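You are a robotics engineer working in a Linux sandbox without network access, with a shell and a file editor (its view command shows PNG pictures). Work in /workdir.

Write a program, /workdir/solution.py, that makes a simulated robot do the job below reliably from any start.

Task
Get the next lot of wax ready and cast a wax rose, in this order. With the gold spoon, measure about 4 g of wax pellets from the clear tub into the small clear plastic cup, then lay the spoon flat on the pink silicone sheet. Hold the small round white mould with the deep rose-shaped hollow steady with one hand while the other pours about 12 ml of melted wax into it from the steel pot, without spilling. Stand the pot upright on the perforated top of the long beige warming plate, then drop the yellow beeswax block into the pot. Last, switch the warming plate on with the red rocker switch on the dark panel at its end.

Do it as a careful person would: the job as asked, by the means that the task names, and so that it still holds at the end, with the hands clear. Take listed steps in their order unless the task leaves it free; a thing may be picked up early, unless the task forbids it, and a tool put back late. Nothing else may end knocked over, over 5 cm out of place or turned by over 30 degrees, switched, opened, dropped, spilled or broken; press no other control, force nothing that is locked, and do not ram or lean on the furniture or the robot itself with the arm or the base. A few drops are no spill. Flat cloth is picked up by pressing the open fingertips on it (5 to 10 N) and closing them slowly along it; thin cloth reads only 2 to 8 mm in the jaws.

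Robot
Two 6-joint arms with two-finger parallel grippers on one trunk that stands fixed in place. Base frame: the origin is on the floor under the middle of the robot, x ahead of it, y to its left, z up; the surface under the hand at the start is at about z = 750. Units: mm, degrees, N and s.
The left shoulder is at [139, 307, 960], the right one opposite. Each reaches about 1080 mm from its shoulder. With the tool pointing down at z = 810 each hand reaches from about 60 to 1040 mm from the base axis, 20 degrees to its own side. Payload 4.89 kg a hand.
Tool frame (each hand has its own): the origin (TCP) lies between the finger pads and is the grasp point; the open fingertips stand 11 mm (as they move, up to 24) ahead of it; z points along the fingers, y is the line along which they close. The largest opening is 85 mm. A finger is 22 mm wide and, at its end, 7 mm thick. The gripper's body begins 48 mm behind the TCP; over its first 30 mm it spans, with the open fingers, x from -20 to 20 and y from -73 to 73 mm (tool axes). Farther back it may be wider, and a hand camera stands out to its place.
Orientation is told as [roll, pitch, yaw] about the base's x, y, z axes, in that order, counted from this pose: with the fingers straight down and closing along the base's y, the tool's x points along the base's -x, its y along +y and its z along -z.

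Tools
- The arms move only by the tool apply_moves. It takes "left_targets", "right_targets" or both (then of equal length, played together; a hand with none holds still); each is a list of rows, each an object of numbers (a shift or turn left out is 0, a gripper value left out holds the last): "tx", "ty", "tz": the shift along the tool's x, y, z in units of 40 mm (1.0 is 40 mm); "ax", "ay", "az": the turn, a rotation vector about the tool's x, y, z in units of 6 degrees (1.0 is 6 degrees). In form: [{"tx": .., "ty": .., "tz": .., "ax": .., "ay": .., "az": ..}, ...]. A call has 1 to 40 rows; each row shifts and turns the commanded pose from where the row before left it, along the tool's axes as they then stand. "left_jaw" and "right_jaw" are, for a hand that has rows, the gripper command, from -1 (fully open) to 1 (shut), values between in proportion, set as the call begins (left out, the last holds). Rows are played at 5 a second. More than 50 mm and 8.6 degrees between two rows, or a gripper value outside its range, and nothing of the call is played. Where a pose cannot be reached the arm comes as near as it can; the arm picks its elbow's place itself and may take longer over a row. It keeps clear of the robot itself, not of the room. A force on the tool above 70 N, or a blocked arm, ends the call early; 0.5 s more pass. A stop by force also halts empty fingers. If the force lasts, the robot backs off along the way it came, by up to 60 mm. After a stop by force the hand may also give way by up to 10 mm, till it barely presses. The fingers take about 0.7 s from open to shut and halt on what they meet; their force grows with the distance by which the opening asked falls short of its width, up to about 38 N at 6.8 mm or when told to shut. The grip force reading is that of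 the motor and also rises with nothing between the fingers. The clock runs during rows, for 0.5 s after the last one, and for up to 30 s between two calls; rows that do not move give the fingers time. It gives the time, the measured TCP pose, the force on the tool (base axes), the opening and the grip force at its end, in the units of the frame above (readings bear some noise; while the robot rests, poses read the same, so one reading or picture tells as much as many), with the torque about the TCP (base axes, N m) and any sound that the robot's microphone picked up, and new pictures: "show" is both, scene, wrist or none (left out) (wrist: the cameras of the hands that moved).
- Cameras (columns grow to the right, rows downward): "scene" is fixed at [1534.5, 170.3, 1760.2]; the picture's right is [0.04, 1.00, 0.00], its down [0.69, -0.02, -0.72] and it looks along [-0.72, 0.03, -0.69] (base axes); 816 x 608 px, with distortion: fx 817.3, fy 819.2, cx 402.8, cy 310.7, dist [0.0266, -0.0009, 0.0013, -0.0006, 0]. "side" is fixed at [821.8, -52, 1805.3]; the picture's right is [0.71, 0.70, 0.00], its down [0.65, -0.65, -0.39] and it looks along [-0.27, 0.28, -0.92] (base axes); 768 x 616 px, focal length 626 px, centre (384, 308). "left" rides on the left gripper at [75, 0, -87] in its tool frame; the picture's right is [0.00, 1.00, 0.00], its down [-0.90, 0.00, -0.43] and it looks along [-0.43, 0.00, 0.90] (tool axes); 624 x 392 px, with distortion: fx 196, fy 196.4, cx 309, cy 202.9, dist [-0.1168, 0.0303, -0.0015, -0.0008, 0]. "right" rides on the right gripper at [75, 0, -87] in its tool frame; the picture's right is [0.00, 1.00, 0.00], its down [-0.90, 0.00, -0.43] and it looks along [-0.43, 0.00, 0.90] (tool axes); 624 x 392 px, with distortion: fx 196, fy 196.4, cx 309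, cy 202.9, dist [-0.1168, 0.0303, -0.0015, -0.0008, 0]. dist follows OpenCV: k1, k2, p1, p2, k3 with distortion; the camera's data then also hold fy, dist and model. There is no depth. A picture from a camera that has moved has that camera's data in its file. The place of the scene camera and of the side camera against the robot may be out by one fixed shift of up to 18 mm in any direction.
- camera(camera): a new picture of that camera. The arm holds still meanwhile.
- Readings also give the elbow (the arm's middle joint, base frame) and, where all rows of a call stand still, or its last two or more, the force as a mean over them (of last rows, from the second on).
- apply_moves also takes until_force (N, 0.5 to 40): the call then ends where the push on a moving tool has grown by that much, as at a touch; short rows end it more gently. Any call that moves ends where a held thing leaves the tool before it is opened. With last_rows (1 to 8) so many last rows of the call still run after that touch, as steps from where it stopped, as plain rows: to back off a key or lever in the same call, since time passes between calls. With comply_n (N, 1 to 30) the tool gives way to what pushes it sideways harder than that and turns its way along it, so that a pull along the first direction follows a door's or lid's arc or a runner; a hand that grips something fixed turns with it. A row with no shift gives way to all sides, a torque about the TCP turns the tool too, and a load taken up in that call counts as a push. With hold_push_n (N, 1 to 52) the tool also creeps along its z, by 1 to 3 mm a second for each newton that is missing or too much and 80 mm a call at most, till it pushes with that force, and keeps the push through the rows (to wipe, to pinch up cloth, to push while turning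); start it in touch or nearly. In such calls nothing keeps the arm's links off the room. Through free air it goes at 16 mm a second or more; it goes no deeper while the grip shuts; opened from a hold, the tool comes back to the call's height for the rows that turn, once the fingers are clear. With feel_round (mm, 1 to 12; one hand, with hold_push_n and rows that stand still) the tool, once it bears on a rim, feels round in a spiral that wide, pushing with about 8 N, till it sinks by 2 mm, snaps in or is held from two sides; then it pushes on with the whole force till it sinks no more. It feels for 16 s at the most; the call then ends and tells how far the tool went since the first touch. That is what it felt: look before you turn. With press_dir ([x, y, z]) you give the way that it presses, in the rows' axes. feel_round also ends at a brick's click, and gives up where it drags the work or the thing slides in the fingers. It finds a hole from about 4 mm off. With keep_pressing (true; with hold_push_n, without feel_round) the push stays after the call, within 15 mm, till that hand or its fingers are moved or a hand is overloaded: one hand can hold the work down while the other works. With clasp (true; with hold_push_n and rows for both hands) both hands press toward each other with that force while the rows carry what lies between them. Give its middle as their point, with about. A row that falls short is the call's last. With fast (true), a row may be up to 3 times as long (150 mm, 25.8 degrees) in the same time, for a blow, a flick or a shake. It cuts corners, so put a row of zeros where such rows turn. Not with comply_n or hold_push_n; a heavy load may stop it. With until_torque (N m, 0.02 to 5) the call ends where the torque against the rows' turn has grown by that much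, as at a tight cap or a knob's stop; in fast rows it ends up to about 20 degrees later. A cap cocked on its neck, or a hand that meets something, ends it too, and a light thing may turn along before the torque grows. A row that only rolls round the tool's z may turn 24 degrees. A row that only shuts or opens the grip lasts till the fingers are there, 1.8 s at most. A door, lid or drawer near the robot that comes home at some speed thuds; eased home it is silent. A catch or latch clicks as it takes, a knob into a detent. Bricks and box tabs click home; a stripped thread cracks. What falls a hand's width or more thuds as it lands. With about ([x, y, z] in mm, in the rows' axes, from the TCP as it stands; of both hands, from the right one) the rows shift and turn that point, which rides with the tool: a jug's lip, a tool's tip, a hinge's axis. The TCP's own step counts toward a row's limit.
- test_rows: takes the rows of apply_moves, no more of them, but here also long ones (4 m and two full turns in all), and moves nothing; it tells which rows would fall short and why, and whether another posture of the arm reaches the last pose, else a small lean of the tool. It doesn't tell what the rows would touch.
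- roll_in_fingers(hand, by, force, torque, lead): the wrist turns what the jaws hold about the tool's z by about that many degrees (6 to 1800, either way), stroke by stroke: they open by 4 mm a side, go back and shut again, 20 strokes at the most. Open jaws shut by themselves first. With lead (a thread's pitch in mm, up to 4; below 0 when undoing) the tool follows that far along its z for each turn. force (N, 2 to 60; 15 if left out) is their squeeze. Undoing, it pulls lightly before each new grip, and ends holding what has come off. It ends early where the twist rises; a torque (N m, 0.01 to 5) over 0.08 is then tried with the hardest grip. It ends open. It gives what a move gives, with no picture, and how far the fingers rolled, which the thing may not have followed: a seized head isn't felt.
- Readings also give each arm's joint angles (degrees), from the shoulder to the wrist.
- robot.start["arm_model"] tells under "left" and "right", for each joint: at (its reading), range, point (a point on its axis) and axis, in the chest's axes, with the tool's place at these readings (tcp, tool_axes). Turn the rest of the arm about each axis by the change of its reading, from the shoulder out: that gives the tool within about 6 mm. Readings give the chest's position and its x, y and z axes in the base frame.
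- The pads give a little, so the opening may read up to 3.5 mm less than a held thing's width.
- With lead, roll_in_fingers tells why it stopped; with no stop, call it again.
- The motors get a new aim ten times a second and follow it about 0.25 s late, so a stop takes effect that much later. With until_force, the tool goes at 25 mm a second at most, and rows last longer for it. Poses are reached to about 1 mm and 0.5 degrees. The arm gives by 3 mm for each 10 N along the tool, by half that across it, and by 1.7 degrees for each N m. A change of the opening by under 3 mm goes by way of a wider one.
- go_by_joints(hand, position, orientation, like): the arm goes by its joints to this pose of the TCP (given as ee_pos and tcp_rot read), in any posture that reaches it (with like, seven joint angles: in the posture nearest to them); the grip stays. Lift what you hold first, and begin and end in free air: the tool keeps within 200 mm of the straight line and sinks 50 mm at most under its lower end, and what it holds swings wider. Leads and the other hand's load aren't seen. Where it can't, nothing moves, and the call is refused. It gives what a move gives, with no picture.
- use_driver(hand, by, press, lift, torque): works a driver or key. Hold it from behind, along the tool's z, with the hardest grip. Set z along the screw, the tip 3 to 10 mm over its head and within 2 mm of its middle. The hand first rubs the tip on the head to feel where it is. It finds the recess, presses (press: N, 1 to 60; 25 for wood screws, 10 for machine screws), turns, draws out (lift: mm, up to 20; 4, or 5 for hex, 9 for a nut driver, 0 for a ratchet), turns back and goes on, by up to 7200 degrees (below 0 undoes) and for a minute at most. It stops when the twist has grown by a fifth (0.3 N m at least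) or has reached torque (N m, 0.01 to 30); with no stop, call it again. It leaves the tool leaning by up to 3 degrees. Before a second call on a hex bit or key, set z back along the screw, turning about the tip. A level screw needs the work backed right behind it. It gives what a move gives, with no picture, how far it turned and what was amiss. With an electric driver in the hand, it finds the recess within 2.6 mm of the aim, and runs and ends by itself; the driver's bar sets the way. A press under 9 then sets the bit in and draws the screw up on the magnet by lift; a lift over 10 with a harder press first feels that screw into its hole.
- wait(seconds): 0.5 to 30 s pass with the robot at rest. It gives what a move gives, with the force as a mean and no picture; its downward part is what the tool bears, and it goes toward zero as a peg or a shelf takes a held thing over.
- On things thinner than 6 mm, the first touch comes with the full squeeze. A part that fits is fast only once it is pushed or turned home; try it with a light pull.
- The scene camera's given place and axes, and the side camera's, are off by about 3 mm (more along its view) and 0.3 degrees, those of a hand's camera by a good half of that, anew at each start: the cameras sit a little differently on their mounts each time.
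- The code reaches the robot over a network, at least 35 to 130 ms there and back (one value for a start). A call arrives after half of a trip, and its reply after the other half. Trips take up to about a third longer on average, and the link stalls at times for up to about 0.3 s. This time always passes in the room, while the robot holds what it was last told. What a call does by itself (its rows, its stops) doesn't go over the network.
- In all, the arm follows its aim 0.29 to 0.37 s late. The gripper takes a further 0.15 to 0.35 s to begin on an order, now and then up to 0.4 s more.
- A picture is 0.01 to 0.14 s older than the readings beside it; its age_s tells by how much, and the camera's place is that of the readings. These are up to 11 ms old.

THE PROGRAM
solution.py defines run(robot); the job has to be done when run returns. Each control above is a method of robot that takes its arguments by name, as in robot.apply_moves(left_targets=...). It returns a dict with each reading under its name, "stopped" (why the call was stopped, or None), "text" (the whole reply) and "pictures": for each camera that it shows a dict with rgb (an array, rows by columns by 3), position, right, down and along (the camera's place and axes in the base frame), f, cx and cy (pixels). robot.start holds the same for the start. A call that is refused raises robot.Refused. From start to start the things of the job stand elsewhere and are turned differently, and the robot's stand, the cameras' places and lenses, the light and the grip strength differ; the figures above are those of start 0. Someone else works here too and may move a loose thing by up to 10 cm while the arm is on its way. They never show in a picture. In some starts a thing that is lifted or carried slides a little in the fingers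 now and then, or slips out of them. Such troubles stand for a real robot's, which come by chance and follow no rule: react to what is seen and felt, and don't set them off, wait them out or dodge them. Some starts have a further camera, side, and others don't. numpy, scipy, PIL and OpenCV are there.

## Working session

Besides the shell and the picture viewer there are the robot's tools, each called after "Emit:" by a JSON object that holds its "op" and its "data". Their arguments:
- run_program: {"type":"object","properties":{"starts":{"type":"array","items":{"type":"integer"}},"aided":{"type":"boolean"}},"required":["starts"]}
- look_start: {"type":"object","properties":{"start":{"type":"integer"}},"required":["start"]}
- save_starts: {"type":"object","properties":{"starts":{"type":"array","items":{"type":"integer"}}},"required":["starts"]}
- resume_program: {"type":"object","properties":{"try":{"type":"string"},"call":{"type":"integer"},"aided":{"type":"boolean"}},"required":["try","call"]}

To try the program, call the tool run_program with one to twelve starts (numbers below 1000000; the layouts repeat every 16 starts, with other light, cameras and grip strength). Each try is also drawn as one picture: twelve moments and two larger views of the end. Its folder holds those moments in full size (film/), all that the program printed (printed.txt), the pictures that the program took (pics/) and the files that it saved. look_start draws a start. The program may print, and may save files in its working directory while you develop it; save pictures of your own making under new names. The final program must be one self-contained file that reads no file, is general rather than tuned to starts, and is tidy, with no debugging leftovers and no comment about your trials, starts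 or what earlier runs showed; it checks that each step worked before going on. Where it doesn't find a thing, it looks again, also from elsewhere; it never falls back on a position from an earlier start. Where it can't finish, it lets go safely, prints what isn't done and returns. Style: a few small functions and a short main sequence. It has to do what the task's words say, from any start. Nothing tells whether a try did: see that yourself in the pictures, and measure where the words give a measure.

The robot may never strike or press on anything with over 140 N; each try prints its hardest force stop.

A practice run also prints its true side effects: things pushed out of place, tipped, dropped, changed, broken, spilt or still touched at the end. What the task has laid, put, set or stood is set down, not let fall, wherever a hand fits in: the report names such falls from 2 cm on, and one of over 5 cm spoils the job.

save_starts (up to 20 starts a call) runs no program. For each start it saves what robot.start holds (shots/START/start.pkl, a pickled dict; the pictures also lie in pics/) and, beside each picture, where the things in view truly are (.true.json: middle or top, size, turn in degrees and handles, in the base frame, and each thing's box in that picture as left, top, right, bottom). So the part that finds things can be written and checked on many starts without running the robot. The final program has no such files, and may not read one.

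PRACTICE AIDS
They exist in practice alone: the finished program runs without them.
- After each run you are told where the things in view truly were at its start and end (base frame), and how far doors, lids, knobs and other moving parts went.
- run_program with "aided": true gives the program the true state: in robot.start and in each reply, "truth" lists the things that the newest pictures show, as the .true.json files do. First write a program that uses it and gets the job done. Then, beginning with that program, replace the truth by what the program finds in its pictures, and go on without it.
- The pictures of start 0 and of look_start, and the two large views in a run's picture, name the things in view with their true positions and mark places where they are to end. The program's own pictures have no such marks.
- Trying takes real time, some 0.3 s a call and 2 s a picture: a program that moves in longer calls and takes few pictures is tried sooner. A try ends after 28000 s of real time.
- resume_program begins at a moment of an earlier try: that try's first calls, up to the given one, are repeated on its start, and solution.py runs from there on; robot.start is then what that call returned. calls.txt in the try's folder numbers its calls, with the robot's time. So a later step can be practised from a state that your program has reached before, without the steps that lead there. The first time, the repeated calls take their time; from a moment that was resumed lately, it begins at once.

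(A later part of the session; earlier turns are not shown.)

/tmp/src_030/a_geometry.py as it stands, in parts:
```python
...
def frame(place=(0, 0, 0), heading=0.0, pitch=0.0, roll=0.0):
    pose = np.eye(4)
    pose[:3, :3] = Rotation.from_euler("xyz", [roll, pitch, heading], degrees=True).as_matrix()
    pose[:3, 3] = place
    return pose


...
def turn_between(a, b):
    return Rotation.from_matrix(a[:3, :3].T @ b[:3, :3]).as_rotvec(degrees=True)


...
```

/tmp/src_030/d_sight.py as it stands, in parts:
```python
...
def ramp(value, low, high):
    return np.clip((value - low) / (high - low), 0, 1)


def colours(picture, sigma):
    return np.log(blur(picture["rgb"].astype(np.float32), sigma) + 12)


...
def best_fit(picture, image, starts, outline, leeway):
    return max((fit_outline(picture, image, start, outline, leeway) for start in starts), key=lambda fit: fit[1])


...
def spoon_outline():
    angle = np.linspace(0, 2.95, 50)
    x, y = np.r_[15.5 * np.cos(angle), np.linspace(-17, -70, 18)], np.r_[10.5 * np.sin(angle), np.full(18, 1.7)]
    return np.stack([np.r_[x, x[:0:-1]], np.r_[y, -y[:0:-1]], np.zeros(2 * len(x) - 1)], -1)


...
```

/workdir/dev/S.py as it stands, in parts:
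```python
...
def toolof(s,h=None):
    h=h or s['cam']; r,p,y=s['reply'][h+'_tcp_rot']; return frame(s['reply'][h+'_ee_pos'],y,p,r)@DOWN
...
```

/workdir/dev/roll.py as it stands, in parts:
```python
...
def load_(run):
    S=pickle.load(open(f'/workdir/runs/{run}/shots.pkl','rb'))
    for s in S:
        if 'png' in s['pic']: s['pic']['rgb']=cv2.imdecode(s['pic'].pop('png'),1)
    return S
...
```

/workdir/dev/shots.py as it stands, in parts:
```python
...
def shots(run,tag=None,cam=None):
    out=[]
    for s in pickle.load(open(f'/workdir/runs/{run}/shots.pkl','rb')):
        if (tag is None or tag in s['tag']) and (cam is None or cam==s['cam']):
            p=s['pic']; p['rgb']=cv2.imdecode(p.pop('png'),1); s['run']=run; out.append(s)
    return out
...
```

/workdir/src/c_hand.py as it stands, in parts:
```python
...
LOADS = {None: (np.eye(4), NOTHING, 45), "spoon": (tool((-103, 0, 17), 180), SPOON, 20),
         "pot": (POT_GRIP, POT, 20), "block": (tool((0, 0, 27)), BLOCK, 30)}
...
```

View /tmp/v.png

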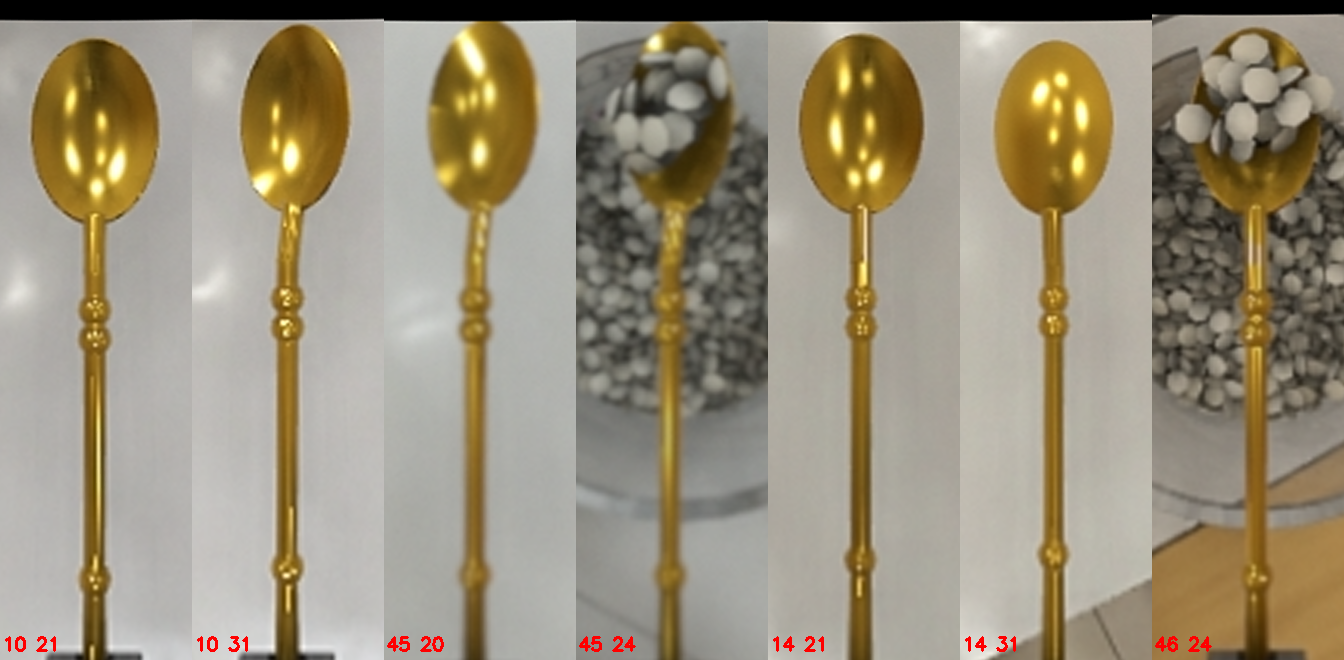

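```bash
cd /workdir && tail -8 runs/033_start10/log.txt | cut -c1-200; cat > dev/roll2.py <<'E'
import sys; sys.path.insert(0,'/workdir')
from dev.roll import *
import os
def outline():
    o=spoon_outline(); o[:,2]=np.interp(o[:,0],(-29,-16),(-2.5,0)); return o
def roll_of(s):
    p=s['pic']; gold=ramp(colours(p,0.6)@np.float32([1,0,-1]),.3,1.3)/2; exp=toolof(s)@inv(s['grip'] if s['held']=='spoon' else LOADS['spoon'][0])
    r=[]
    for o in (spoon_outline(),outline()):
        b,sh=best_fit(p,gold,[exp@frame(roll=a) for a in(0,-30,30)],o,[3,2,2,10,.1,.1]); r+=[round(turn_between(exp,b)[0]),round(sh,2)]
    return r
runs=[d.split('/')[-2] for d in sorted(glob.glob('/workdir/runs/0[23]*/shots.pkl'))]
for run in runs:
    if run[:3] not in('020','024','025','029','032','033'): continue
    S=load_(run); H=[s for s in S if s['held']=='spoon']
    if not H: continue
    first=[s for s in H if 'take_spoon' in s['tag'] or s['tag'].endswith('trials/pick_up')]; last=[s for s in H if 'tip_into_cup' in s['tag']][-1:]
    print(run,[roll_of(s) for s in first+last])
E
python dev/roll2.py | sed 's/np.float64//g; s/[()]//g'
```

```text
>> INHAND 33 31
32 85.5 <lambda>/works/trials l 3 [451.4, 290.7, 793.8] [-0.1, 0.2, 143.1] F [-0.5, -0.6, 0.7] w 4.4 31.9 
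33 86.7 <lambda>/works/trials/set_down l 2 [451.5, 290.8, 785.4] [0.0, 0.2, 143.1] F [0.4, -0.2, 0.5] w 4.4 33.0 
34 89.4 <lambda>/works/trials/set_down l 22 [452.7, 291.0, 774.3] [0.0, 0.2, 143.1] F [0.0, -0.2, 0.1] w 4.4 32.1 ["stopped in row 11 (left hand): the force on the tool changed by as much as was asked
35 91.5 <lambda>/works/trials/set_down/let_go l 5 [452.6, 291.0, 774.3] [0.0, 0.2, 143.1] F [-0.4, -0.3, -0.3] w 20.1 0.0 
36 93.6 <lambda>/works/trials/set_down/let_go l 7 [451.0, 289.3, 853.8] [0.0, 0.2, 143.1] F [0.4, 0.1, -0.6] w 20.1 0.1 
>> FAILED the left hand has no room to work
>> find_close spoon [535.81, 228.35, 757.0] -38 moved 1.0 err [1.89, 0.46]
020_start53 [[-6, 0.96, 7, 0.98], [-3, 0.98, 3, 0.99], [0, 0.99, -2, 0.99]]
020_start55 [[-4, 0.95, 4, 0.97], [3, 0.93, -1, 0.92], [0, 0.93, -1, 0.93]]
020_start64 [[0, 0.91, -4, 0.92], [-6, 0.94, 0, 0.93], [-8, 0.93, 5, 0.93]]
020_start65 [[5, 0.96, 5, 0.99], [1, 0.91, 7, 0.97], [0, 0.92, 6, 0.92]]
020_start66 [[-7, 0.89, -7, 0.9], [4, 0.98, -1, 0.98], [-1, 0.98, -1, 0.98]]
020_start68 [[8, 0.9, -9, 0.9], [-7, 0.93, 5, 0.9], [-7, 0.9, 5, 0.9]]
020_start70 [[0, 0.96, 0, 0.96], [0, 0.94, 1, 0.94], [0, 0.93, -5, 0.95]]
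020_start72 [[2, 0.91, -8, 0.91], [7, 0.87, -2, 0.82], [5, 0.83, 9, 0.78]]
020_start74 [[1, 0.88, 0, 0.88], [-6, 0.93, 5, 0.91], [-2, 0.9, 4, 0.91]]
020_start76 [[11, 0.9, 5, 0.92], [5, 0.91, -2, 0.91], [5, 0.92, -3, 0.93]]
020_start77 [[-1, 0.96, 5, 0.99], [1, 0.98, 1, 0.98], [7, 0.97, -5, 0.98]]
020_start79 [[-10, 0.9, -9, 0.88], [-5, 0.9, -1, 0.9], [2, 0.92, 0, 0.93]]
024_start205 [[-2, 0.9, -3, 0.89], [4, 0.93, -4, 0.93], [0, 0.91, -4, 0.93]]
024_start212 [[-6, 0.83, -5, 0.9]]
024_start213 [[-7, 0.87, -7, 0.87]]
024_start214 [[-9, 0.87, 8, 0.91]]
024_start215 [[0, 0.97, -5, 0.96]]
024_start216 [[0, 0.96, -1, 0.96]]
024_start217 [[1, 0.9, -1, 0.91]]
024_start219 [[-1, 0.94, 4, 0.95]]
025_start220 [[9, 0.96, -8, 0.97], [-1, 0.88, 1, 0.9], [8, 0.73, -9, 0.81]]
025_start221 [[0, 0.92, -5, 0.92], [-8, 0.93, 3, 0.93], [-8, 0.93, -3, 0.9]]
025_start222 [[1, 0.96, 1, 0.97], [9, 0.9, -4, 0.9], [4, 0.93, -3, 0.91]]
025_start223 [[-1, 0.97, -1, 0.97], [-1, 0.96, 0, 0.96], [0, 0.96, -4, 0.97]]
025_start224 [[-2, 0.98, 5, 0.98], [-7, 0.93, 5, 0.94], [-7, 0.94, 6, 0.94]]
025_start225 [[5, 0.98, -5, 0.97], [2, 0.93, 5, 0.93], [-1, 0.92, -5, 0.91]]
025_start226 [[-1, 0.9, -2, 0.9], [-5, 0.95, -1, 0.93], [-1, 0.93, 4, 0.93]]
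025_start227 [[-6, 0.79, -9, 0.79], [9, 0.87, -5, 0.86], [10, 0.81, -4, 0.8]]
029_start233 [[0, 0.89, 0, 0.91], [0, 0.9, -1, 0.9], [0, 0.9, -6, 0.9], [2, 0.92, -5, 0.91]]
029_start234 [[-4, 0.93, 1, 0.93], [1, 0.92, -5, 0.93], [-5, 0.82, -8, 0.78], [-9, 0.83, 4, 0.8]]
032_start236 [[0, 0.94, 3, 0.99], [0, 0.81, -1, 0.81]]
032_start237 [[-1, 0.92, 7, 0.99], [-5, 0.92, -4, 0.93]]
032_start238 [[7, 0.98, -6, 0.98], [0, 0.94, 1, 0.94]]
032_start239 [[-11, 0.9, -3, 0.87], [-4, 0.87, 4, 0.87]]
032_start240 [[-9, 0.96, -1, 0.96], [-11, 0.81, -4, 0.78]]
032_start241 [[-2, 0.98, -1, 0.98], [-3, 0.93, 6, 0.93]]
032_start242 [[-5, 0.93, 6, 0.95], [9, 0.9, -5, 0.9]]
032_start243 [[-10, 0.79, -5, 0.79], [1, 0.88, -1, 0.87]]
032_start244 [[-1, 0.97, 3, 0.99], [-4, 0.98, -2, 0.98]]
032_start245 [[-8, 0.87, -2, 0.88], [-34, 0.76, -35, 0.84], [-33, 0.83, -32, 0.73]]
032_start246 [[0, 0.9, -1, 0.93], [9, 0.9, -4, 0.88]]
032_start247 [[1, 0.93, 1, 0.92], [-6, 0.9, -5, 0.91]]
033_start0 [[-5, 0.99, 5, 0.99], [-5, 0.93, 5, 0.93]]
033_start1 [[7, 0.94, -7, 0.95]]
033_start10 [[5, 0.98, 0, 0.99], [0, 0.98, -4, 0.98], [-33, 0.81, -34, 0.82]]
033_start14 [[0, 0.97, 8, 0.98], [0, 0.97, -5, 0.99], [-14, 0.99, -13, 0.98], [-46, 0.84, -55, 0.61]]
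033_start15 [[-43, 0.44, -49, 0.53]]
033_start3 [[-11, 0.84, -10, 0.79], [-4, 0.77, -4, 0.76], [-8, 0.86, -8, 0.81], [-10, 0.87, -7, 0.84], [-17, 0.93, -12, 0.81], [-2, 0.75, -1, 0.75]]
033_start6 [[0, 0.96, 0, 0.96], [-3, 0.98, 4, 0.96], [-8, 0.93, 11, 0.87], [-3, 0.95, 7, 0.96], [-1, 0.97, 5, 0.98]]
```

```bash
cd /workdir; wc src/*.py; cat mk.sh; cat src/f_steps.py
```

```text
   93   323  2421 src/a_geometry.py
  134  1132  7639 src/b_room.py
  125   755  6337 src/c_hand.py
   94   619  4408 src/d_sight.py
  215  1573 11594 src/e_find.py
  483  2580 21361 src/f_steps.py
 1144  6982 53760 total
#!/bin/bash
cd /workdir; cat src/*.py > solution.py
if [ "$1" != final ]; then cat dev/log.py dev/trace.py "$@" >> solution.py; fi
python -m py_compile solution.py && wc -l solution.py

# ---------------------------------------------------------------- looking, taking and setting down

HEADINGS = range(0, 360, 15)


def lookout(x, y, heading=0.0, height=330):
    """The upright tool pose whose camera is straight above a place."""
    return tool((x, y, TABLE + height), heading) @ shift(-75)


def survey(job):
    """Look the bench over from above; what is not found so is sought from closer by."""
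    pictures = []
    for hand, x, y in [(job.right, 450, -50), (job.right, 450, -280), (job.left, 450, 480), (job.left, 450, 230), (job.left, 780, 340)]:
        hand.travel(lookout(x, y), look=True)
        pictures.append(hand.look())
    for name in ("plate", "sheet", "tub", "pot", "mould", "block", "spoon", "cup"):
        pose = find(name, pictures, job.things)
        if pose is not None:
            job.things[name] = pose
        else:
            hand = job.right if name in ("pot", "mould") else job.left
            hand.other.park()
            locate(hand, name)


def make_way(hand, place):
    """Carry a load away from a place that it may hide."""
    if hand.held and distance(hand.pose(), place) < 230:
        spots = [shift(*offset) @ level(hand.pose(), 75) for radius in (130, 220) for offset in ring(radius, 0, 12)]
        ways = [(max(260 - distance(spot, place), 0) + distance(spot, hand.pose()) / 20, [spot]) for spot in spots]
        with suppress(NoRoom):
            hand.travel(hand.choose(ways)[0], step=12)


def search(hand, name):
    """Pictures from where the hand is, then from around a thing's last place, then from all over the bench."""
    yield hand.look()
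    places = [(x, y) for y in (340, 520, 160, -20, -200, -360)[::hand.side] for x in (560, 400, 760)]
    if name in hand.things:
        make_way(hand.other, hand.things[name])
        last = hand.things[name][:2, 3]
        places = [*(last + np.roll([(0, 0), (0, 110), (110, 0), (0, -110), (-110, 0)], len(hand.missed), 0)), *places]
    for x, y in places:
        try:
            hand.travel(hand.choose([(0, [lookout(x, y, heading, 260) @ inv(hand.grip)]) for heading in HEADINGS])[0], look=True)
        except NoRoom:
            continue
        yield hand.look()


def locate(hand, name):
    for picture in search(hand, name):
        pose = find_close(name, picture, hand.things)
        if pose is not None:
            hand.things[name] = pose
            return
    raise Failed(f"the {name} was not found")


def approach(hand, name, ways, **options):
    """Go to the start of the best of some ways laid out in a thing's frame, till a look finds the thing unmoved."""
    for tries in range(6):
        expected = hand.things[name]
        try:
            planned = hand.choose([(handicap, expected @ way) for handicap, way in ways], (name,))
        except NoRoom:
            locate(hand, name)
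            if alike(hand.things[name], expected, 5):
                raise
            continue
        hand.travel(planned[0], look=True, **options)
        locate(hand, name)
        way = hand.things[name] @ inv(expected) @ planned
        if alike(way[0], planned[0], 15) and not alike(way[0], hand.pose(), 15):
            hand.missed.append(planned[0] @ hand.grip)
            if tries > 1:
                hand.travel(way[0])
        if alike(way[0], hand.pose(), 15):
            return way
    raise Failed(f"the {name} does not stay put")


def pick_up(hand, name, variants, hover, opening, widths, lift):
    """Grip a thing and lift it; gives the grip chosen. The variants of its usual grip are (handicap, shift, turn, lean)."""
    if hand.held == name:
        return hand.grip
    hand.other.park()
    usual = LOADS[name][0]
    grips = [(handicap, shift(along) @ frame(usual[:3, 3], turn, lean) @ shift(*-usual[:3, 3]) @ usual)
             for handicap, along, turn, lean in variants]
    way = approach(hand, name, [(handicap, [pose @ shift(z=-hover), pose @ shift(z=-25), pose]) for handicap, pose in grips],
                   opening=opening)
    hand.move(*way[:2], step=20)
    if name == "spoon":
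        hand.move(way[2] @ shift(z=-7), step=10)
        hand.move(way[2] @ shift(z=5), step=1.5, until_force=2)
    elif hand.move(way[2], step=10, until_force=4):
        raise Failed(f"the {hand.name} hand met something on its way to the {name}")
    hand.move(rest=6, opening=0)
    if not widths[0] < hand.width() < widths[1]:
        raise Failed(f"the {hand.name} hand missed the {name}")
    grip = inv(hand.things[name]) @ way[2]
    hand.carry(name)
    hand.move(shift(z=lift) @ hand.pose(), step=10, look=True)
    return grip


def set_down(hand, pose):
    """Lower what is held till it touches, let go and draw back. What the touch pushes out of the fingers is down as well."""
    touched = hand.move(shift(z=12) @ pose, step=5, until_force=4)
    try:
        if not (touched or hand.move(shift(z=-20) @ pose, step=1.5, until_force=2.5)):
            raise Failed(f"the {hand.held} touched nothing")
    except Slipped:
        withdraw(hand)
    else:
        let_go(hand, pose)


def let_go(hand, pose):
    hand.things[hand.held] = level(hand.pose(), pose[2, 3] - TABLE)
    hand.carry(None)
    hand.move(rest=5, opening=hand.width() + 16)
    hand.move(hand.aim @ shift(z=-80), step=15, look=True)


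def put_aside(hand):
    """Set what is held down on the nearest place of the table that leaves room for its usual grip."""
    start, far_edge, height = hand.pose(), hand.things["plate"][0, 3] - 160, TABLE + LEVELS.get(hand.held, 0)
    below = np.clip(start[:2, 3], (far_edge - 220, -300), (far_edge, 540))
    spots = [below, *itertools.product(far_edge - np.array([0, 60, 120, 180]), range(-300, 550, 60))]
    places = [frame((x, y, height), heading_of(start) + turn) for x, y in spots for turn in range(0, 360, 60)]
    hover, regrip = shift(z=np.clip(start[2, 3] - height, 12, 45)), LOADS[hand.held][0] @ inv(hand.grip)
    way = hand.choose([(distance(place, start) / 20 + 2 * max(15 - hand.room([place @ regrip]), 0), [hover @ place, place])
                       for place in places])
    hand.travel(way[0], turn=5)
    set_down(hand, way[1])


def withdraw(hand):
    """Come clear of the work: a load is raised and set level; an empty hand draws back, opening first unless it is shut."""
    pose = hand.pose()
    at_work = pose[2, 3] < TABLE + 70 or hand.room([pose]) < min(hand.room([pose], BULK), 5)
    if hand.held == "pot":
        hand.move(level(pose, pose[2, 3] - TABLE + 30 * at_work), step=10, turn=3)
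    elif hand.held:
        hand.move(shift(z=80 * at_work) @ pose, level(pose, pose[2, 3] - TABLE + 80 * at_work), step=10, turn=4)
    elif at_work:
        if hand.width() > 1.5:
            hand.move(rest=5, opening=min(hand.width() + 20, 85))
        hand.move(pose @ shift(z=-30), shift(z=45) @ pose @ shift(z=-65), step=15)


def ease_off(hand):
    """Step out of a pose so cramped that no way leads on from it."""
    for _ in range(4):
        if hand.room([hand.pose()]) < 3:
            steps = [frame(hand.pose()[:3, 3] + (x, y, z), turn) @ shift(*-hand.pose()[:3, 3]) @ hand.pose()
                     for z, x, y, turn in itertools.product((25, 0), (0, -25, 25), (0, -25, 25), (0, -10, 10))]
            hand.move(max(steps, key=lambda pose: hand.room([pose])), step=15, turn=5)


# ---------------------------------------------------------------- the pellets

def bowl_path(heading, stages):
    """Spoon poses over a vessel from (distance past its middle, height, nose-down pitch)."""
    return frame(heading=heading) @ np.array([frame((ahead, 0, height), pitch=pitch) for ahead, height, pitch in stages])


SCOOP = [(42, 110, 0), (-5, 100, 40), (-5, 80, 55), (-5, 40, 55), (8, 19, 55), (20, 18, 41), (22, 30, 34), (22, 45, 25),
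         (22, 65, 10), (22, 88, 0)]
TIP_IN = [(42, 95, 0), (-3, 80, 0), (-3, 58, 0), (-3, 50, 25), (-3, 45, 45), (-3, 42, 70), (-3, 70, 55)]


def take_spoon(hand):
    """Have the spoon by the end of its handle; if it lies too cramped for that, move it first by any grip that has room."""
    working = [(2 * abs(turn), 0, turn, 0) for turn in (0, -7, 7, -12, 12)]
    spare = [(45 + abs(lean) / 2, along, turn, lean) for along in (-15, 40, 70) for turn in (0, 180) for lean in (0, -25, 25, -45, 45)]
    for _ in range(3):
        grip = pick_up(hand, "spoon", working + spare, 100, 22, (2.5, 9), 70)
        if distance(inv(grip), inv(LOADS["spoon"][0])) < 35:
            return spoonful(hand)
        hand.grip = grip
        put_aside(hand)
    raise Failed("the spoon cannot be taken by the end of its handle")


def scoop(hand, at_most):
    """Take a spoonful from the tub and tip back what is too much; gives its grams."""
    way = approach(hand, "tub", [(0, bowl_path(heading, SCOOP)) for heading in HEADINGS])
    spoonful(hand)
    hand.move(*way[1:4], step=15)
    hand.move(*way[4:8], step=6, turn=3)
    hand.move(*way[8:], step=10, turn=4, look=True)
    grams = spoonful(hand)
    for pitch in range(28, 70, 4):
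        if grams <= at_most:
            break
        hand.move(way[-1] @ frame((-22, 0, -18), pitch=20), way[-1] @ frame((-22, 0, -26), pitch=pitch), step=10, turn=4, rest=2)
        hand.move(way[-1] @ frame((-22, 0, -18), pitch=20), way[-1], step=10, turn=4, look=True)
        grams = spoonful(hand)
    return grams


def tip_into_cup(job):
    """Empty the spoon into the cup and count what went in."""
    hand = job.left
    way = approach(hand, "cup", [(0, bowl_path(heading, TIP_IN)) for heading in HEADINGS])
    grams = spoonful(hand)
    hand.move(*way[1:3], step=12)
    hand.move(*way[3:6], step=10, turn=4, rest=3)
    job.grams += grams
    hand.move(way[6], way[0], step=15, look=True)
    job.grams -= spoonful(hand)


def measure_pellets(job):
    take_spoon(job.left)
    for _ in range(12):
        if job.grams > 3.65:
            locate(job.left, "cup")
            print(f"{job.grams:.1f} g of pellets are in the cup")
            return
        if scoop(job.left, 4.35 - job.grams) > 0.05:
            tip_into_cup(job)
    raise Failed("the spoon takes up too little")


def lay_spoon(job):
    hand = job.left
    take_spoon(hand)
    ways = [(abs(turn) / 2, [frame((0, 0, height), end + turn) @ shift(60) for height in (110, 40)])
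            for end in (0, 180) for turn in (0, -15, 15, -30, 30)]
    way = approach(hand, "sheet", ways)
    spoonful(hand)
    hand.move(*way, step=15)
    set_down(hand, shift(z=-33) @ way[1])
    locate(hand, "spoon")
    if distance(job.things["spoon"] @ shift(-60), job.things["sheet"]) > 40:
        raise Failed("the spoon does not lie in the middle of the sheet")


# ---------------------------------------------------------------- the casting

def pouring(mould, azimuth, spout, tilt, back=0.0):
    """The pot tilted over one spout (1 or -1), whose lip points along the azimuth at the mould's middle."""
    height = np.interp(tilt, (0, 25, 42, 60), (106, 88, 65, 57))
    return frame(above(mould, height), azimuth) @ shift(-back) @ frame(heading=-90 * spout, roll=-spout * tilt) @ shift(0, -63 * spout, -61)


def pour_path(mould, azimuth, spout, tilt):
    return np.array([pouring(mould, azimuth, spout, *stage) for stage in ((0, 70), (25, 45), (42, 0), (tilt, 0))])


HOLD_LEANS = {62: 1, 50: 0.1}  # the holding hand's lean, and its worth: the flatter hand has the better view of the wax


def hold_path(mould, azimuth, lean):
    hold = tool(above(mould, 23), azimuth, lean) @ shift(z=-5)
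    return np.array([shift(z=45) @ hold @ shift(z=-65), shift(z=3) @ hold @ shift(z=-55), hold])


def casting_plans(pourer, grip):
    """Ways to cast, as (room, azimuth, spout, stance of the holding hand); first the roomiest, with the pot over the table."""
    things, side = pourer.things, pourer.side
    blocks, load, plans = obstacles(things, ("mould", "pot")), carried(inv(grip), POT), []
    for spout, azimuth in itertools.product((1, -1), range(0, 360, 10)):
        way = pour_path(things["mould"], azimuth, spout, 58)
        tools, overhang = way @ grip, max(things["plate"][0, 3] - 410 - way[0, 0, 3], 0)
        room = clearance(side, tools, blocks, load)
        for stance in itertools.product(azimuth + spout * np.arange(-15, 61, 15), HOLD_LEANS) if room > 0 else ():
            hold = hold_path(things["mould"], *stance)
            least = min(room, clearance(-side, hold, blocks, other=body(side, tools).reshape(-1, 4)),
                        ball_gap(carried(hold[-1], HAND), carried(tools, load).reshape(-1, 4)) + 15)
            plans.append((least * HOLD_LEANS[stance[1]] / (1 + overhang / 50), azimuth, spout, stance))
    return sorted((plan for plan in plans if plan[0] > 0), reverse=True)


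def plan_casting(pourer):
    """The best way to cast that both hands can get to; if there is none, the pot is put down for the other hand."""
    mould, holder = pourer.things["mould"], pourer.other
    for _, azimuth, spout, stance in casting_plans(pourer, pourer.grip)[:60]:
        pour, hold = pour_path(mould, azimuth, spout, 58), hold_path(mould, *stance)
        if not pourer.mishaps(pour) + holder.mishaps(hold) and pourer.route(pour[0])[0] >= 0 and holder.route(hold[0], pour[0])[0] >= 3:
            return azimuth, spout, stance
    put_aside(pourer)
    raise NoRoom(f"the {pourer.name} hand has no room to pour")


def choose_pourer(job):
    """The hand that has the pot; else the right one, unless it is short of room and the left has more."""
    def room(hand):
        plans, grip = casting_plans(hand, POT_SEAT) or [(-100,)], job.things["pot"] @ POT_GRIP
        return min(plans[0][0], clearance(hand.side, [grip @ shift(z=-90), grip], obstacles(job.things, ("pot",))), 12)

    return job.holding("pot") or max((job.right, job.left), key=room)


def take_pot(hand):
    """Have the pot level and well in hand; if it has slid, set it down and grip it anew."""
    for _ in range(3):
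        pick_up(hand, "pot", [(3 * abs(turn), 0, turn, 0) for turn in (0, -6, 6)], 90, 56, (29, 40), 45)
        grip = pot_in_hand(hand)
        if grip is not None:
            hand.grip = grip
        seated = rim_gap(grip, POT_SEAT) < 25
        hand.move(level(hand.pose(), max(hand.pose()[2, 3] - TABLE, 45 if seated else 12)), step=10, turn=3)
        if seated:
            return
        hand.other.park()
        put_aside(hand)
    raise Failed("the pot keeps sliding in the fingers")


def check_pot(hand):
    if rim_gap(pot_in_hand(hand), hand.grip) > 7:
        raise Failed("the pot slid in the fingers")


def hold_mould(holder, pourer):
    """Bring the pot beside the mould and close the free hand round it; gives the pour's azimuth and spout."""
    unmoved = False
    for _ in range(4):
        holder.park()
        expected = holder.things["mould"]
        azimuth, spout, stance = plan_casting(pourer)
        pourer.travel(pouring(expected, azimuth, spout, 0, 70), turn=5)
        holder.travel(hold_path(expected, *stance)[0], opening=85, look=True)
        if not unmoved:
            locate(holder, "mould")
        unmoved = distance(holder.things["mould"], expected) < 15
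        way = hold_path(holder.things["mould"], *stance)
        if distance(way[0], holder.pose()) < 15:
            holder.move(way[1], step=15)
            if holder.move(way[2], step=10, until_force=4):
                raise Failed(f"the {holder.name} hand met something on its way to the mould")
            holder.move(rest=8, opening=60, look=True)
            if holder.width() < 61.5:
                raise Failed(f"the {holder.name} hand missed the mould")
            return azimuth, spout
    raise Failed("the mould does not stay put")


def pour_once(hand, azimuth, spout, tilt):
    """Tilt the pot over the mould till the wax all but runs, dip it briefly to the given tilt, and draw it back."""
    mould = hand.things["mould"]
    _, leaning, over, dipped = pour_path(mould, azimuth, spout, tilt)
    brink = pouring(mould, azimuth, spout, tilt - 6)
    check_pot(hand)
    hand.move(leaning, over, step=12, turn=3, look=True)
    check_pot(hand)
    hand.move(brink, turn=1.5, rest=7)
    hand.move(dipped, dipped, brink, over, turn=2.2, rest=4)
    hand.move(leaning, step=12, turn=3)


def cast_rose(job):
    """Pour in dips of a few ml, each set by what the last one gave, till the mould holds enough."""
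    pourer = choose_pourer(job)
    holder = pourer.other
    take_pot(pourer)
    azimuth, spout = hold_mould(holder, pourer)
    volume = wax_cast(holder)
    tilt = 53.2 + volume / 10
    while volume < 11.2 and tilt < 60:
        pour_once(pourer, azimuth, spout, tilt)
        before, volume = volume, wax_cast(holder)
        tilt += np.clip((min(0.7 * (12 - volume), 4) - 0.7 * (volume - before)) / 1.5, -0.6, 1.4)
    if volume < 10:
        raise Failed("too little wax runs from the pot")
    print(f"{volume:.1f} ml of wax are in the mould")
    pourer.move(pouring(pourer.things["mould"], azimuth, spout, 0, 70), step=12, turn=3)
    withdraw(holder)


# ---------------------------------------------------------------- the warming plate

def stand_pot(job):
    """Stand the pot in the middle of the plate, its handle clear of the block and of the switch."""
    hand = job.holding("pot") or job.left
    hand.other.park()
    take_pot(hand)
    places = [job.things["plate"] @ frame((0, 0, 30), heading) for heading in range(-180, 16, 15)]
    way = hand.choose([(max(240 - distance(place @ shift(190), job.things["block"]), 0), [place, place @ shift(23, 0, 47)])
                       for place in places], ("plate",))
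    hand.travel(way[0], turn=5, look=True)
    check_pot(hand)
    set_down(hand, shift(z=-30) @ way[0])
    locate(hand, "pot")
    if distance(job.things["pot"], job.things["plate"]) > 20:
        raise Failed("the pot does not stand in the middle of the plate")


def take_block(job):
    """Pick the block up with whichever hand has room for it; gives that hand."""
    for hand in (job.holding("block") or job.left, job.right):
        with suppress(NoRoom):
            pick_up(hand, "block", [(abs(lean), 0, turn, lean) for turn in (0, 180) for lean in (0, -10, 10, -20, 20)], 90, 50, (24, 35), 45)
            return hand
    raise NoRoom("neither hand has room at the block")


def block_in_pot(things):
    return "block" in things and distance(things["block"], things["pot"]) < 45


def drop_block(job):
    if not block_in_pot(job.things):
        hand = take_block(job)
        stages = ((50, 0, 110), (0, 0, 85), (0, 0, 20))
        way = approach(hand, "pot", [(0, [frame(heading=heading) @ shift(*place) for place in stages]) for heading in HEADINGS])
        hand.move(*way[1:], step=15)
        let_go(hand, shift(z=-17) @ way[2])
        hand.move(way[0] @ LOADS["block"][0], look=True)
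    locate(min((job.left, job.right), key=lambda hand: distance(hand.aim, job.things["pot"])), "block")
    if not block_in_pot(job.things):
        raise Failed("the block is not in the pot")


def switch_on(job):
    hand = job.left
    job.right.park()
    job.things["switch"] = job.things["plate"] @ shift(60, 169, -73)
    press = tool((0, 0, 0), 90, 45) @ shift(-11, 0, -24)
    way = approach(hand, "switch", [(0, [shift(0, y, z) @ press for y, z in ((50, 25), (15, 0), (-10, 0))])], opening=50)
    clicks = hand.clicks
    hand.move(way[1], step=15, rest=3, opening=0)
    hand.move(way[2], step=1.5, until_force=8)
    hand.move(way[1], way[0], step=15)
    if hand.clicks == clicks:
        raise Failed("the switch did not click")


# ---------------------------------------------------------------- the job

STEPS = [(survey, "find the things"), (measure_pellets, "measure 4 g of pellets into the cup"),
         (lay_spoon, "lay the spoon on the sheet"), (cast_rose, "pour 12 ml of wax into the mould"),
         (stand_pot, "stand the pot on the plate"), (drop_block, "drop the block into the pot"),
         (switch_on, "switch the plate on")]


class Job:
    """The hands, the things seen, and how far the work has come."""

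    def __init__(self, robot):
        self.robot, self.things, self.grams = robot, {}, 0.0
        self.left, self.right = Hand(robot, "left", 1, self.things), Hand(robot, "right", -1, self.things)
        self.left.other, self.right.other = self.right, self.left

    def holding(self, name):
        return next((hand for hand in (self.left, self.right) if hand.held == name), None)

    def works(self, action, subject):
        try:
            action(subject)
            return True
        except (Failed, self.robot.Refused) as trouble:
            print(f"{action.__name__}: {trouble}")
            return False

    def attempt(self, step):
        for _ in range(5):
            if self.works(step, self):
                return True
            for action, hand in itertools.product((withdraw, ease_off), (self.right, self.left)):
                self.works(action, hand)
        return False

    def clear_hands(self):
        for hand in sorted((self.left, self.right), key=lambda hand: bool(hand.held)):
            if not hand.held or self.works(put_aside, hand):
                self.works(Hand.park, hand)


def run(robot):
    job, to_do = Job(robot), list(STEPS)
    while to_do and job.attempt(to_do[0][0]):
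        to_do.pop(0)
    job.clear_hands()
    if to_do:
        print("Not done:", "; ".join(words for _, words in to_do))
```

```bash
cd /workdir; cat src/c_hand.py src/b_room.py; cat dev/exp13.py
```

```text
# ---------------------------------------------------------------- the hands

# The pot's two handle wires are taken so deep that the fingertips curl round under them; that tips it a little into its seat.
POT_GRIP, POT_SEAT = tool((71, 0, 39), 0, 22), tool((73, 0, 36.5), 0, 16.5)

# For each thing that is carried: the tool's pose in the thing's frame, its balls, and the longest row in mm.
LOADS = {None: (np.eye(4), NOTHING, 45), "spoon": (tool((-103, 0, 17), 180), SPOON, 20),
         "pot": (POT_GRIP, POT, 20), "block": (tool((0, 0, 27)), BLOCK, 30)}


def resting(things, name, pose):
    """Where a thing that is let go at a pose comes to rest: on the plate, on the sheet or on the table."""
    for support, halves in (("plate", (50, 94)), ("sheet", (108, 79))):
        if (abs(pose[:2, 3] - things[support][:2, 3]) < halves).all():
            return level(pose, things[support][2, 3] - TABLE + LEVELS.get(name, 0))
    return level(pose, LEVELS.get(name, 0))


class Hand:
    """An arm with its gripper and camera. While it holds a thing, poses are those of that thing."""

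    def __init__(self, robot, name, side, things):
        self.robot, self.name, self.side, self.things = robot, name, side, things
        self.other, self.reply, self.picture, self.clicks, self.missed = None, robot.start, None, 0, []
        self.aim = self.tool()
        self.carry(None)

    def carry(self, name):
        self.held, self.held_width = name, self.width()
        self.grip, self.load, self.stride = LOADS[name]
        self.things.pop(name, None)

    def width(self):
        return self.reply[self.name + "_gripper_width"]

    def tool(self):
        roll, pitch, yaw = self.reply[self.name + "_tcp_rot"]
        return frame(self.reply[self.name + "_ee_pos"], yaw, pitch, roll) @ DOWN

    def pose(self):
        return self.aim @ inv(self.grip)

    def body(self, pose=None):
        aim = self.aim if pose is None else pose @ self.grip
        return body(self.side, aim[None], carried(inv(self.grip), self.load))[0]

    def rows(self, way, step, turn):
        stages = [self.pose()]
        for pose in way:
            start, angle = stages[-1], norm(turn_between(stages[-1], pose))
            sweep = distance(start, pose) + np.radians(angle) * norm(self.grip[:3, 3])
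            count = int(max(distance(start, pose) / step, angle / turn, sweep / 48)) + 1
            stages += [blend(start, pose, (k + 1) / count) for k in range(count)]
        tools = [stage @ self.grip for stage in stages]
        return [dict(zip(("tx", "ty", "tz", "ax", "ay", "az"),
                         map(float, [*(inv(a) @ b)[:3, 3] / 40, *turn_between(a, b) / 6]))) for a, b in zip(tools, tools[1:])]

    def move(self, *way, step=None, turn=8, rest=0, opening=None, look=False, **options):
        """Pass through poses, rest for some rows, and look. True if the touch asked for with until_force ended the move."""
        rows = self.rows(way, step or self.stride, turn) + [{"tx": 0.0}] * max(rest, look)
        if opening is not None:
            options[self.name + "_jaw"] = 1 - 2 * opening / 85
        if look:
            options["show"] = "wrist"
        for first in range(0, len(rows), 40):
            self.reply = self.robot.apply_moves(**{self.name + "_targets": rows[first:first + 40]}, **options)
            self.picture, self.other.picture = self.reply["pictures"].get(self.name) if look else None, None
            self.clicks += "click" in self.reply["text"]
            stopped = self.reply["stopped"] or ""
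            if stopped:
                break
        goal, reached = way[-1] @ self.grip if way else self.aim, self.tool()
        astray = distance(goal, reached) > 8 or norm(turn_between(goal, reached)) > 4
        self.aim = reached if stopped or astray else blend(goal, reached, 0.2 if way else 0)
        if self.held and (self.width() < self.held_width / 2 or "left the tool" in stopped):
            name, self.things[self.held] = self.held, resting(self.things, self.held, self.pose())
            self.carry(None)
            raise Slipped(f"the {name} slipped out of the {self.name} hand")
        if "left the tool" in stopped:
            return self.move(*way, step=step, turn=turn, rest=rest, look=look, **options)
        touched = "until_force" in options and "asked" in stopped
        if (stopped or astray) and not touched:
            self.missed.append(reached)
            raise Failed(f"the {self.name} hand did not get there ({stopped or 'out of reach'})")
        return touched

    def look(self):
        """The picture that the robot's last move ended with, or else a new one."""
        if self.picture is None:
            self.move(look=True)
        return self.picture

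    def room(self, way, without=()):
        return clearance(self.side, np.array(way) @ self.grip, obstacles(self.things, without),
                         carried(inv(self.grip), self.load), self.other.body())

    def route(self, goal, other_at=None):
        return best_route(self.side, self.pose(), goal, obstacles(self.things), self.grip, self.load, self.other.body(other_at))

    def travel(self, goal, **options):
        room, way = self.route(goal)
        if room < 0:
            raise NoRoom(f"the {self.name} hand has no clear way")
        self.move(*way, **options)

    def mishaps(self, way):
        """How often the hand has been stopped, or has looked in vain, at poses like these."""
        return sum(any(alike(miss, pose @ self.grip) for pose in way) for miss in self.missed)

    def choose(self, ways, without=()):
        """The best of some (handicap, poses) ways: roomy, with little turning, and unlike those that went wrong."""
        def merit(handicap, way):
            return min(self.room(way, without), 30) - handicap - 40 * self.mishaps(way) - abs(swing_between(self.pose(), way[0])) / 30

        roomy = [(handicap, way) for handicap, way in ways if self.room(way, without) >= 0]
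        for _, way in sorted(roomy, key=lambda way: -merit(*way))[:12]:
            if self.route(way[0])[0] >= 0:
                return np.array(way)
        raise NoRoom(f"the {self.name} hand has no room to work")

    def park(self):
        rest = tool((480, 420 * self.side, TABLE + 330))
        if distance(rest, self.aim) > 20:
            self.travel(rest)
# ---------------------------------------------------------------- reach and clearance
# Arms, hands and loads are covered by balls (x, y, z, radius).

def balls(points, radius):
    return np.concatenate([points, np.full(points.shape[:-1] + (1,), radius)], -1)


def carried(poses, shape):
    places = apply(poses, shape[:, :3])
    return np.concatenate([places, np.broadcast_to(shape[:, 3:], places.shape[:-1] + (1,))], -1)


HAND = np.array([(0, 0, -75, 34), (0, 0, -105, 39), (0, 0, -140, 39), (0, 0, -175, 41), (0, 0, -210, 42),
                 (0, 0, -255, 43), (-42, 0, -100, 24), (80, 0, -98, 21)]
                + [(0, s * y, z, r) for s in (-1, 1)
                   for y, z, r in [(28, 10, 11), (36, -18, 15), (42, -40, 19), (42, -66, 23)]], float)
KNUCKLES = np.array([(0, -42, -66, 33), (0, 42, -66, 33)], float)
POT = np.concatenate([balls(ring(61, 57, 20), 8), balls(ring(48, 32, 12), 10), balls(ring(38, 12, 12), 12),
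                      [(-100, 0, 52, 20), (130, 0, 68, 14), (155, 0, 70, 14), (180, 0, 72, 14)]])
SPOON = np.array([(0, 0, 3, 12), (-40, 0, 0, 5), (-70, 0, 0, 5), (-130, 0, 0, 8)], float)
BLOCK = np.array([(-10, 0, 12, 17), (10, 0, 12, 17)], float)
NOTHING = np.zeros((0, 4))
JOINT_RANGE = np.array([(-170, -95, 20, -66, 12, -175), (170, 112, 164, 273, 168, 175)])


def posture(side, poses):
    """Solve the arm (side 1 left, -1 right) for tool poses: degrees to spare, and the balls of its four parts."""
    def dot(a, b):
        return (a * b).sum(-1)

    def rod(a, b, radius, count):
        return balls(a[:, None] + np.linspace(0, 1, count)[:, None] * (b - a)[:, None], radius)

    along, camera = poses[:, :3, 2], poses[:, :3, 0]
    wrist = poses[:, :3, 3] - 242 * along
    base = np.broadcast_to([60, 420 * side, 960], wrist.shape)
    x, y, _ = (wrist - base).T
    swing = np.arctan2(y, x) + side * np.arcsin(np.minimum(134 / np.hypot(x, y), 1))
    out = np.stack([np.cos(swing), np.sin(swing), 0 * swing], -1)
    across = side * np.cross(out, UP)
    link = side * np.cross(across, along)
    link /= norm(link, axis=-1, keepdims=True) + 1e-9
    reach = wrist - 100 * link - 134 * across - base
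    bend = np.arccos(np.clip((dot(reach, reach) - 425 ** 2 - 392 ** 2) / (2 * 425 * 392), -1, 1))
    lean = np.arctan2(dot(reach, out), reach[:, 2]) - np.arctan2(392 * np.sin(bend), 425 + 392 * np.cos(bend))
    nod = (lean + bend - np.arctan2(dot(link, out), link[:, 2]) + np.pi / 2 + 1.3) % (2 * np.pi) - 1.3
    roll = side * np.arctan2(dot(np.cross(link, camera), along), -dot(link, camera))
    joints = np.degrees(np.stack([-side * swing, lean, bend, nod, np.arccos(dot(along, across)), np.unwrap(roll)], -1))
    spare = np.minimum(joints - JOINT_RANGE[0], JOINT_RANGE[1] - joints).min()
    elbow = base + 425 * (np.sin(lean)[:, None] * out + np.cos(lean)[:, None] * UP)
    shoulder = base + 138 * across
    parts = [[rod(wrist, wrist - 115 * link, 46, 3), rod(wrist - 100 * link, base + reach + 15 * across, 50, 3)],
             [rod(1.06 * (base + reach) - 0.06 * elbow, elbow, 58, 8)],
             [rod(elbow, elbow + 150 * across, 65, 3), rod(elbow + 138 * across, shoulder, 64, 7)],
             [rod(shoulder, shoulder - 30 * UP, 95, 2), rod(base, base - 120 * UP, 75, 2)]]
    return min(spare, np.hypot(x, y).min() / 4 - 45), [np.concatenate(part, 1) for part in parts]


def ball_gap(a, b):
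    gaps = norm(a[..., :, None, :3] - b[..., None, :, :3], axis=-1) - a[..., :, None, 3] - b[..., None, :, 3]
    return gaps.min(initial=1e3)


def block_gap(shape, blocks):
    """Gap between balls and upright rounded blocks (x, y, half x, half y, rounding, top)."""
    shape = shape.reshape(-1, 1, 4)
    aside = np.maximum(norm(np.maximum(abs(shape[..., :2] - blocks[:, :2]) - blocks[:, 2:4], 0), axis=-1) - blocks[:, 4], 0)
    return (np.hypot(aside, np.maximum(shape[..., 2] - blocks[:, 5], 0)) - shape[..., 3]).min()


def obstacles(things, without=()):
    """The robot's stand, the things seen, and the cluttered bench beside and behind the warming plate."""
    blocks = [(50, 0, 125, 545, 0, 800), (-20, 0, 0, 0, 30, 2000)]
    for name, pose in things.items():
        for x, y, half_x, half_y, rounding, top in BULK.get(name, ()) if name not in without else ():
            blocks.append((*(pose @ (x, y, 0, 1))[:2], half_x, half_y, rounding, pose[2, 3] + top))
    return np.array(blocks, float)


BULK = {"tub": [(0, 0, 0, 0, 53, 70)], "cup": [(0, 0, 0, 0, 27, 45)], "mould": [(0, 0, 0, 0, 35, 36)],
        "block": [(0, 0, 0, 0, 27, 16)], "spoon": [(0, 0, 0, 0, 30, 0)],
        "pot": [(0, 0, 0, 0, 72, 62), (-95, 0, 0, 0, 22, 62), (115, 0, 0, 0, 25, 72), (170, 0, 0, 0, 25, 76)],
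        "plate": [(0, 0, 50, 94, 0, 0), (11, 16, 82, 146, 0, -44), (250, -400, 290, 300, 0, -60),
                  (100, -870, 120, 120, 0, 20), (420, 200, 160, 170, 0, 200), (215, 420, 0, 0, 65, 100),
                  (40, 520, 0, 0, 90, -30), (-36, 374, 0, 0, 55, -84)]}


def body(side, poses, load=NOTHING):
    return np.concatenate([carried(poses, np.concatenate([HAND, load])), *posture(side, poses)[1]], 1)


def clearance(side, poses, blocks, load=NOTHING, other=NOTHING):
    """The least room in mm along tool poses; a degree of joint travel counts as 2 mm."""
    poses = np.array(poses)
    spare, (wrist, forearm, upper_arm, shoulder) = posture(side, poses)
    if spare < 0:
        return 2 * spare - 50
    hand = carried(poses, np.concatenate([HAND, load]))
    links = np.concatenate([wrist, forearm, upper_arm], 1)
    return min(2 * spare, block_gap(hand, blocks), block_gap(links, blocks), (links[..., 2] - links[..., 3]).min() - TABLE,
               ball_gap(hand, other), ball_gap(links, other) - 10, ball_gap(hand, forearm) + 12,
               ball_gap(carried(poses, KNUCKLES), forearm), ball_gap(hand, upper_arm), ball_gap(hand, shoulder),
               ball_gap(wrist, upper_arm) - 18)


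def route_poses(start, goal, turn, heights, bulge):
    """Straight up, across between two heights while turning about the vertical, and straight down."""
    end = frame(heading=-turn) @ goal
    way = [start]
    for share in np.linspace(0, 1, 3 + int(abs(turn) / 15 + distance(start, goal) / 40)):
        pose = frame(heading=share * turn) @ blend(start, end, share)
        place = start[:2, 3] + share * (goal[:2, 3] - start[:2, 3]) + np.sin(np.pi * share) * np.array(bulge)
        pose[:3, 3] = (*place, np.interp(share, (0, 1), heights))
        way.append(pose)
    return np.array(way + [goal])


def best_route(side, start, goal, blocks, grip, load, other):
    """The roomiest low and short way for a load (grip: the tool in the load's frame), as (room, poses)."""
    swing = swing_between(start, goal)
    ends = np.array([start[2, 3], goal[2, 3]])
    routes = [((abs(extra) + norm(bulge) + abs(heights - ends).sum()) / 40 + rise / 12, swing + extra, heights + rise, bulge)
              for extra in (0, np.copysign(360, -swing)) for heights in (ends, np.full(2, ends.max()))
              for rise in (0, 30, 70, 130, 220) for bulge in ((0, 0), (120, 0), (-120, 0), (0, 150), (0, -150))]
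    best_merit, best = -np.inf, (-100, None)
    for detour, *route in sorted(routes, key=lambda route: route[0]):
        if 30 - detour <= best_merit:
            break
        way = route_poses(start, goal, *route)
        if posture(side, way @ grip)[0] > -3:
            room = min(clearance(side, way[1:-1] @ grip, blocks, carried(inv(grip), load), other), 30)
            if room - detour + 100 * min(room - 5, 0) > best_merit:
                best_merit, best = room - detour + 100 * min(room - 5, 0), (room, way[1:])
    return best

def tilt(): 
    t=PROXY.truth.get('gold wax spoon'); return t and t['tilt']
def press(hand):
    way=approach(hand,'spoon',[(0,[tool((0,0,h),heading) for h in (110,36,15)]) for heading in (0,180)],opening=8)
    hand.move(way[1],step=15); hit=hand.move(way[2],step=1.5,until_force=2); z=hand.tool()[2,3]; hand.move(way[0],step=15,look=True); return z
def trials(job):
    hand=job.left; rng=np.random.default_rng(START); home=job.things['spoon'].copy(); out=[]
    for k in range(10):
        pick_up(hand,'spoon',[(0,0,0,0)],100,22,(2.5,9),70); note('>> INHAND',tilt(),PROXY.n)
        if out and out[-1][1] and 10<out[-1][1]<75 and len(out[-1])==2:
            hand.move(shift(z=20)@home); set_down(hand,home); t0=tilt(); z=press(hand); out[-1]+=('relaid',t0,'z',round(z),'pressed',tilt()); note('>> PRESS',out[-1]); continue
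        if k in (1,5):
            r=float(rng.choice((-1,1))*rng.uniform(25,60)); hand.move(shift(z=30)@home@frame(roll=r)); hand.move(shift(z=8+max(abs(r)-40,0)*.9)@home@frame(roll=r),step=8)
            hand.carry(None); hand.move(rest=4,opening=14); kind='r%d'%r
        else:
            h=rng.uniform(70,130); d=frame(heading=rng.uniform(0,360))@(30,0,0,0)
            hand.move(shift(-d[0],-d[1],h)@home); g=hand.grip; hand.carry(None)
            hand.move(*[shift(d[0]*s,d[1]*s,h)@home@frame(heading=s*rng.uniform(-6,6))@g for s in (0,1)],step=rng.choice((10,20)),opening=float(rng.choice((5,6,10))),rest=2); kind='d%d'%h
        job.things['spoon']=home.copy(); hand.move(shift(z=100)@home@LOADS['spoon'][0],opening=22,look=True); out.append((kind,tilt())); note('>> LANDED',*out[-1],PROXY.n)
        if tilt() is None or tilt()>100 and k>1 and out[-2][1]>100: break
        locate(hand,'spoon')
    print(out)
STEPS[1:]=[(trials,'trials')]
real_job.attempt=lambda s,step: s.works(step,s)
real_job.clear_hands=lambda s:None
```

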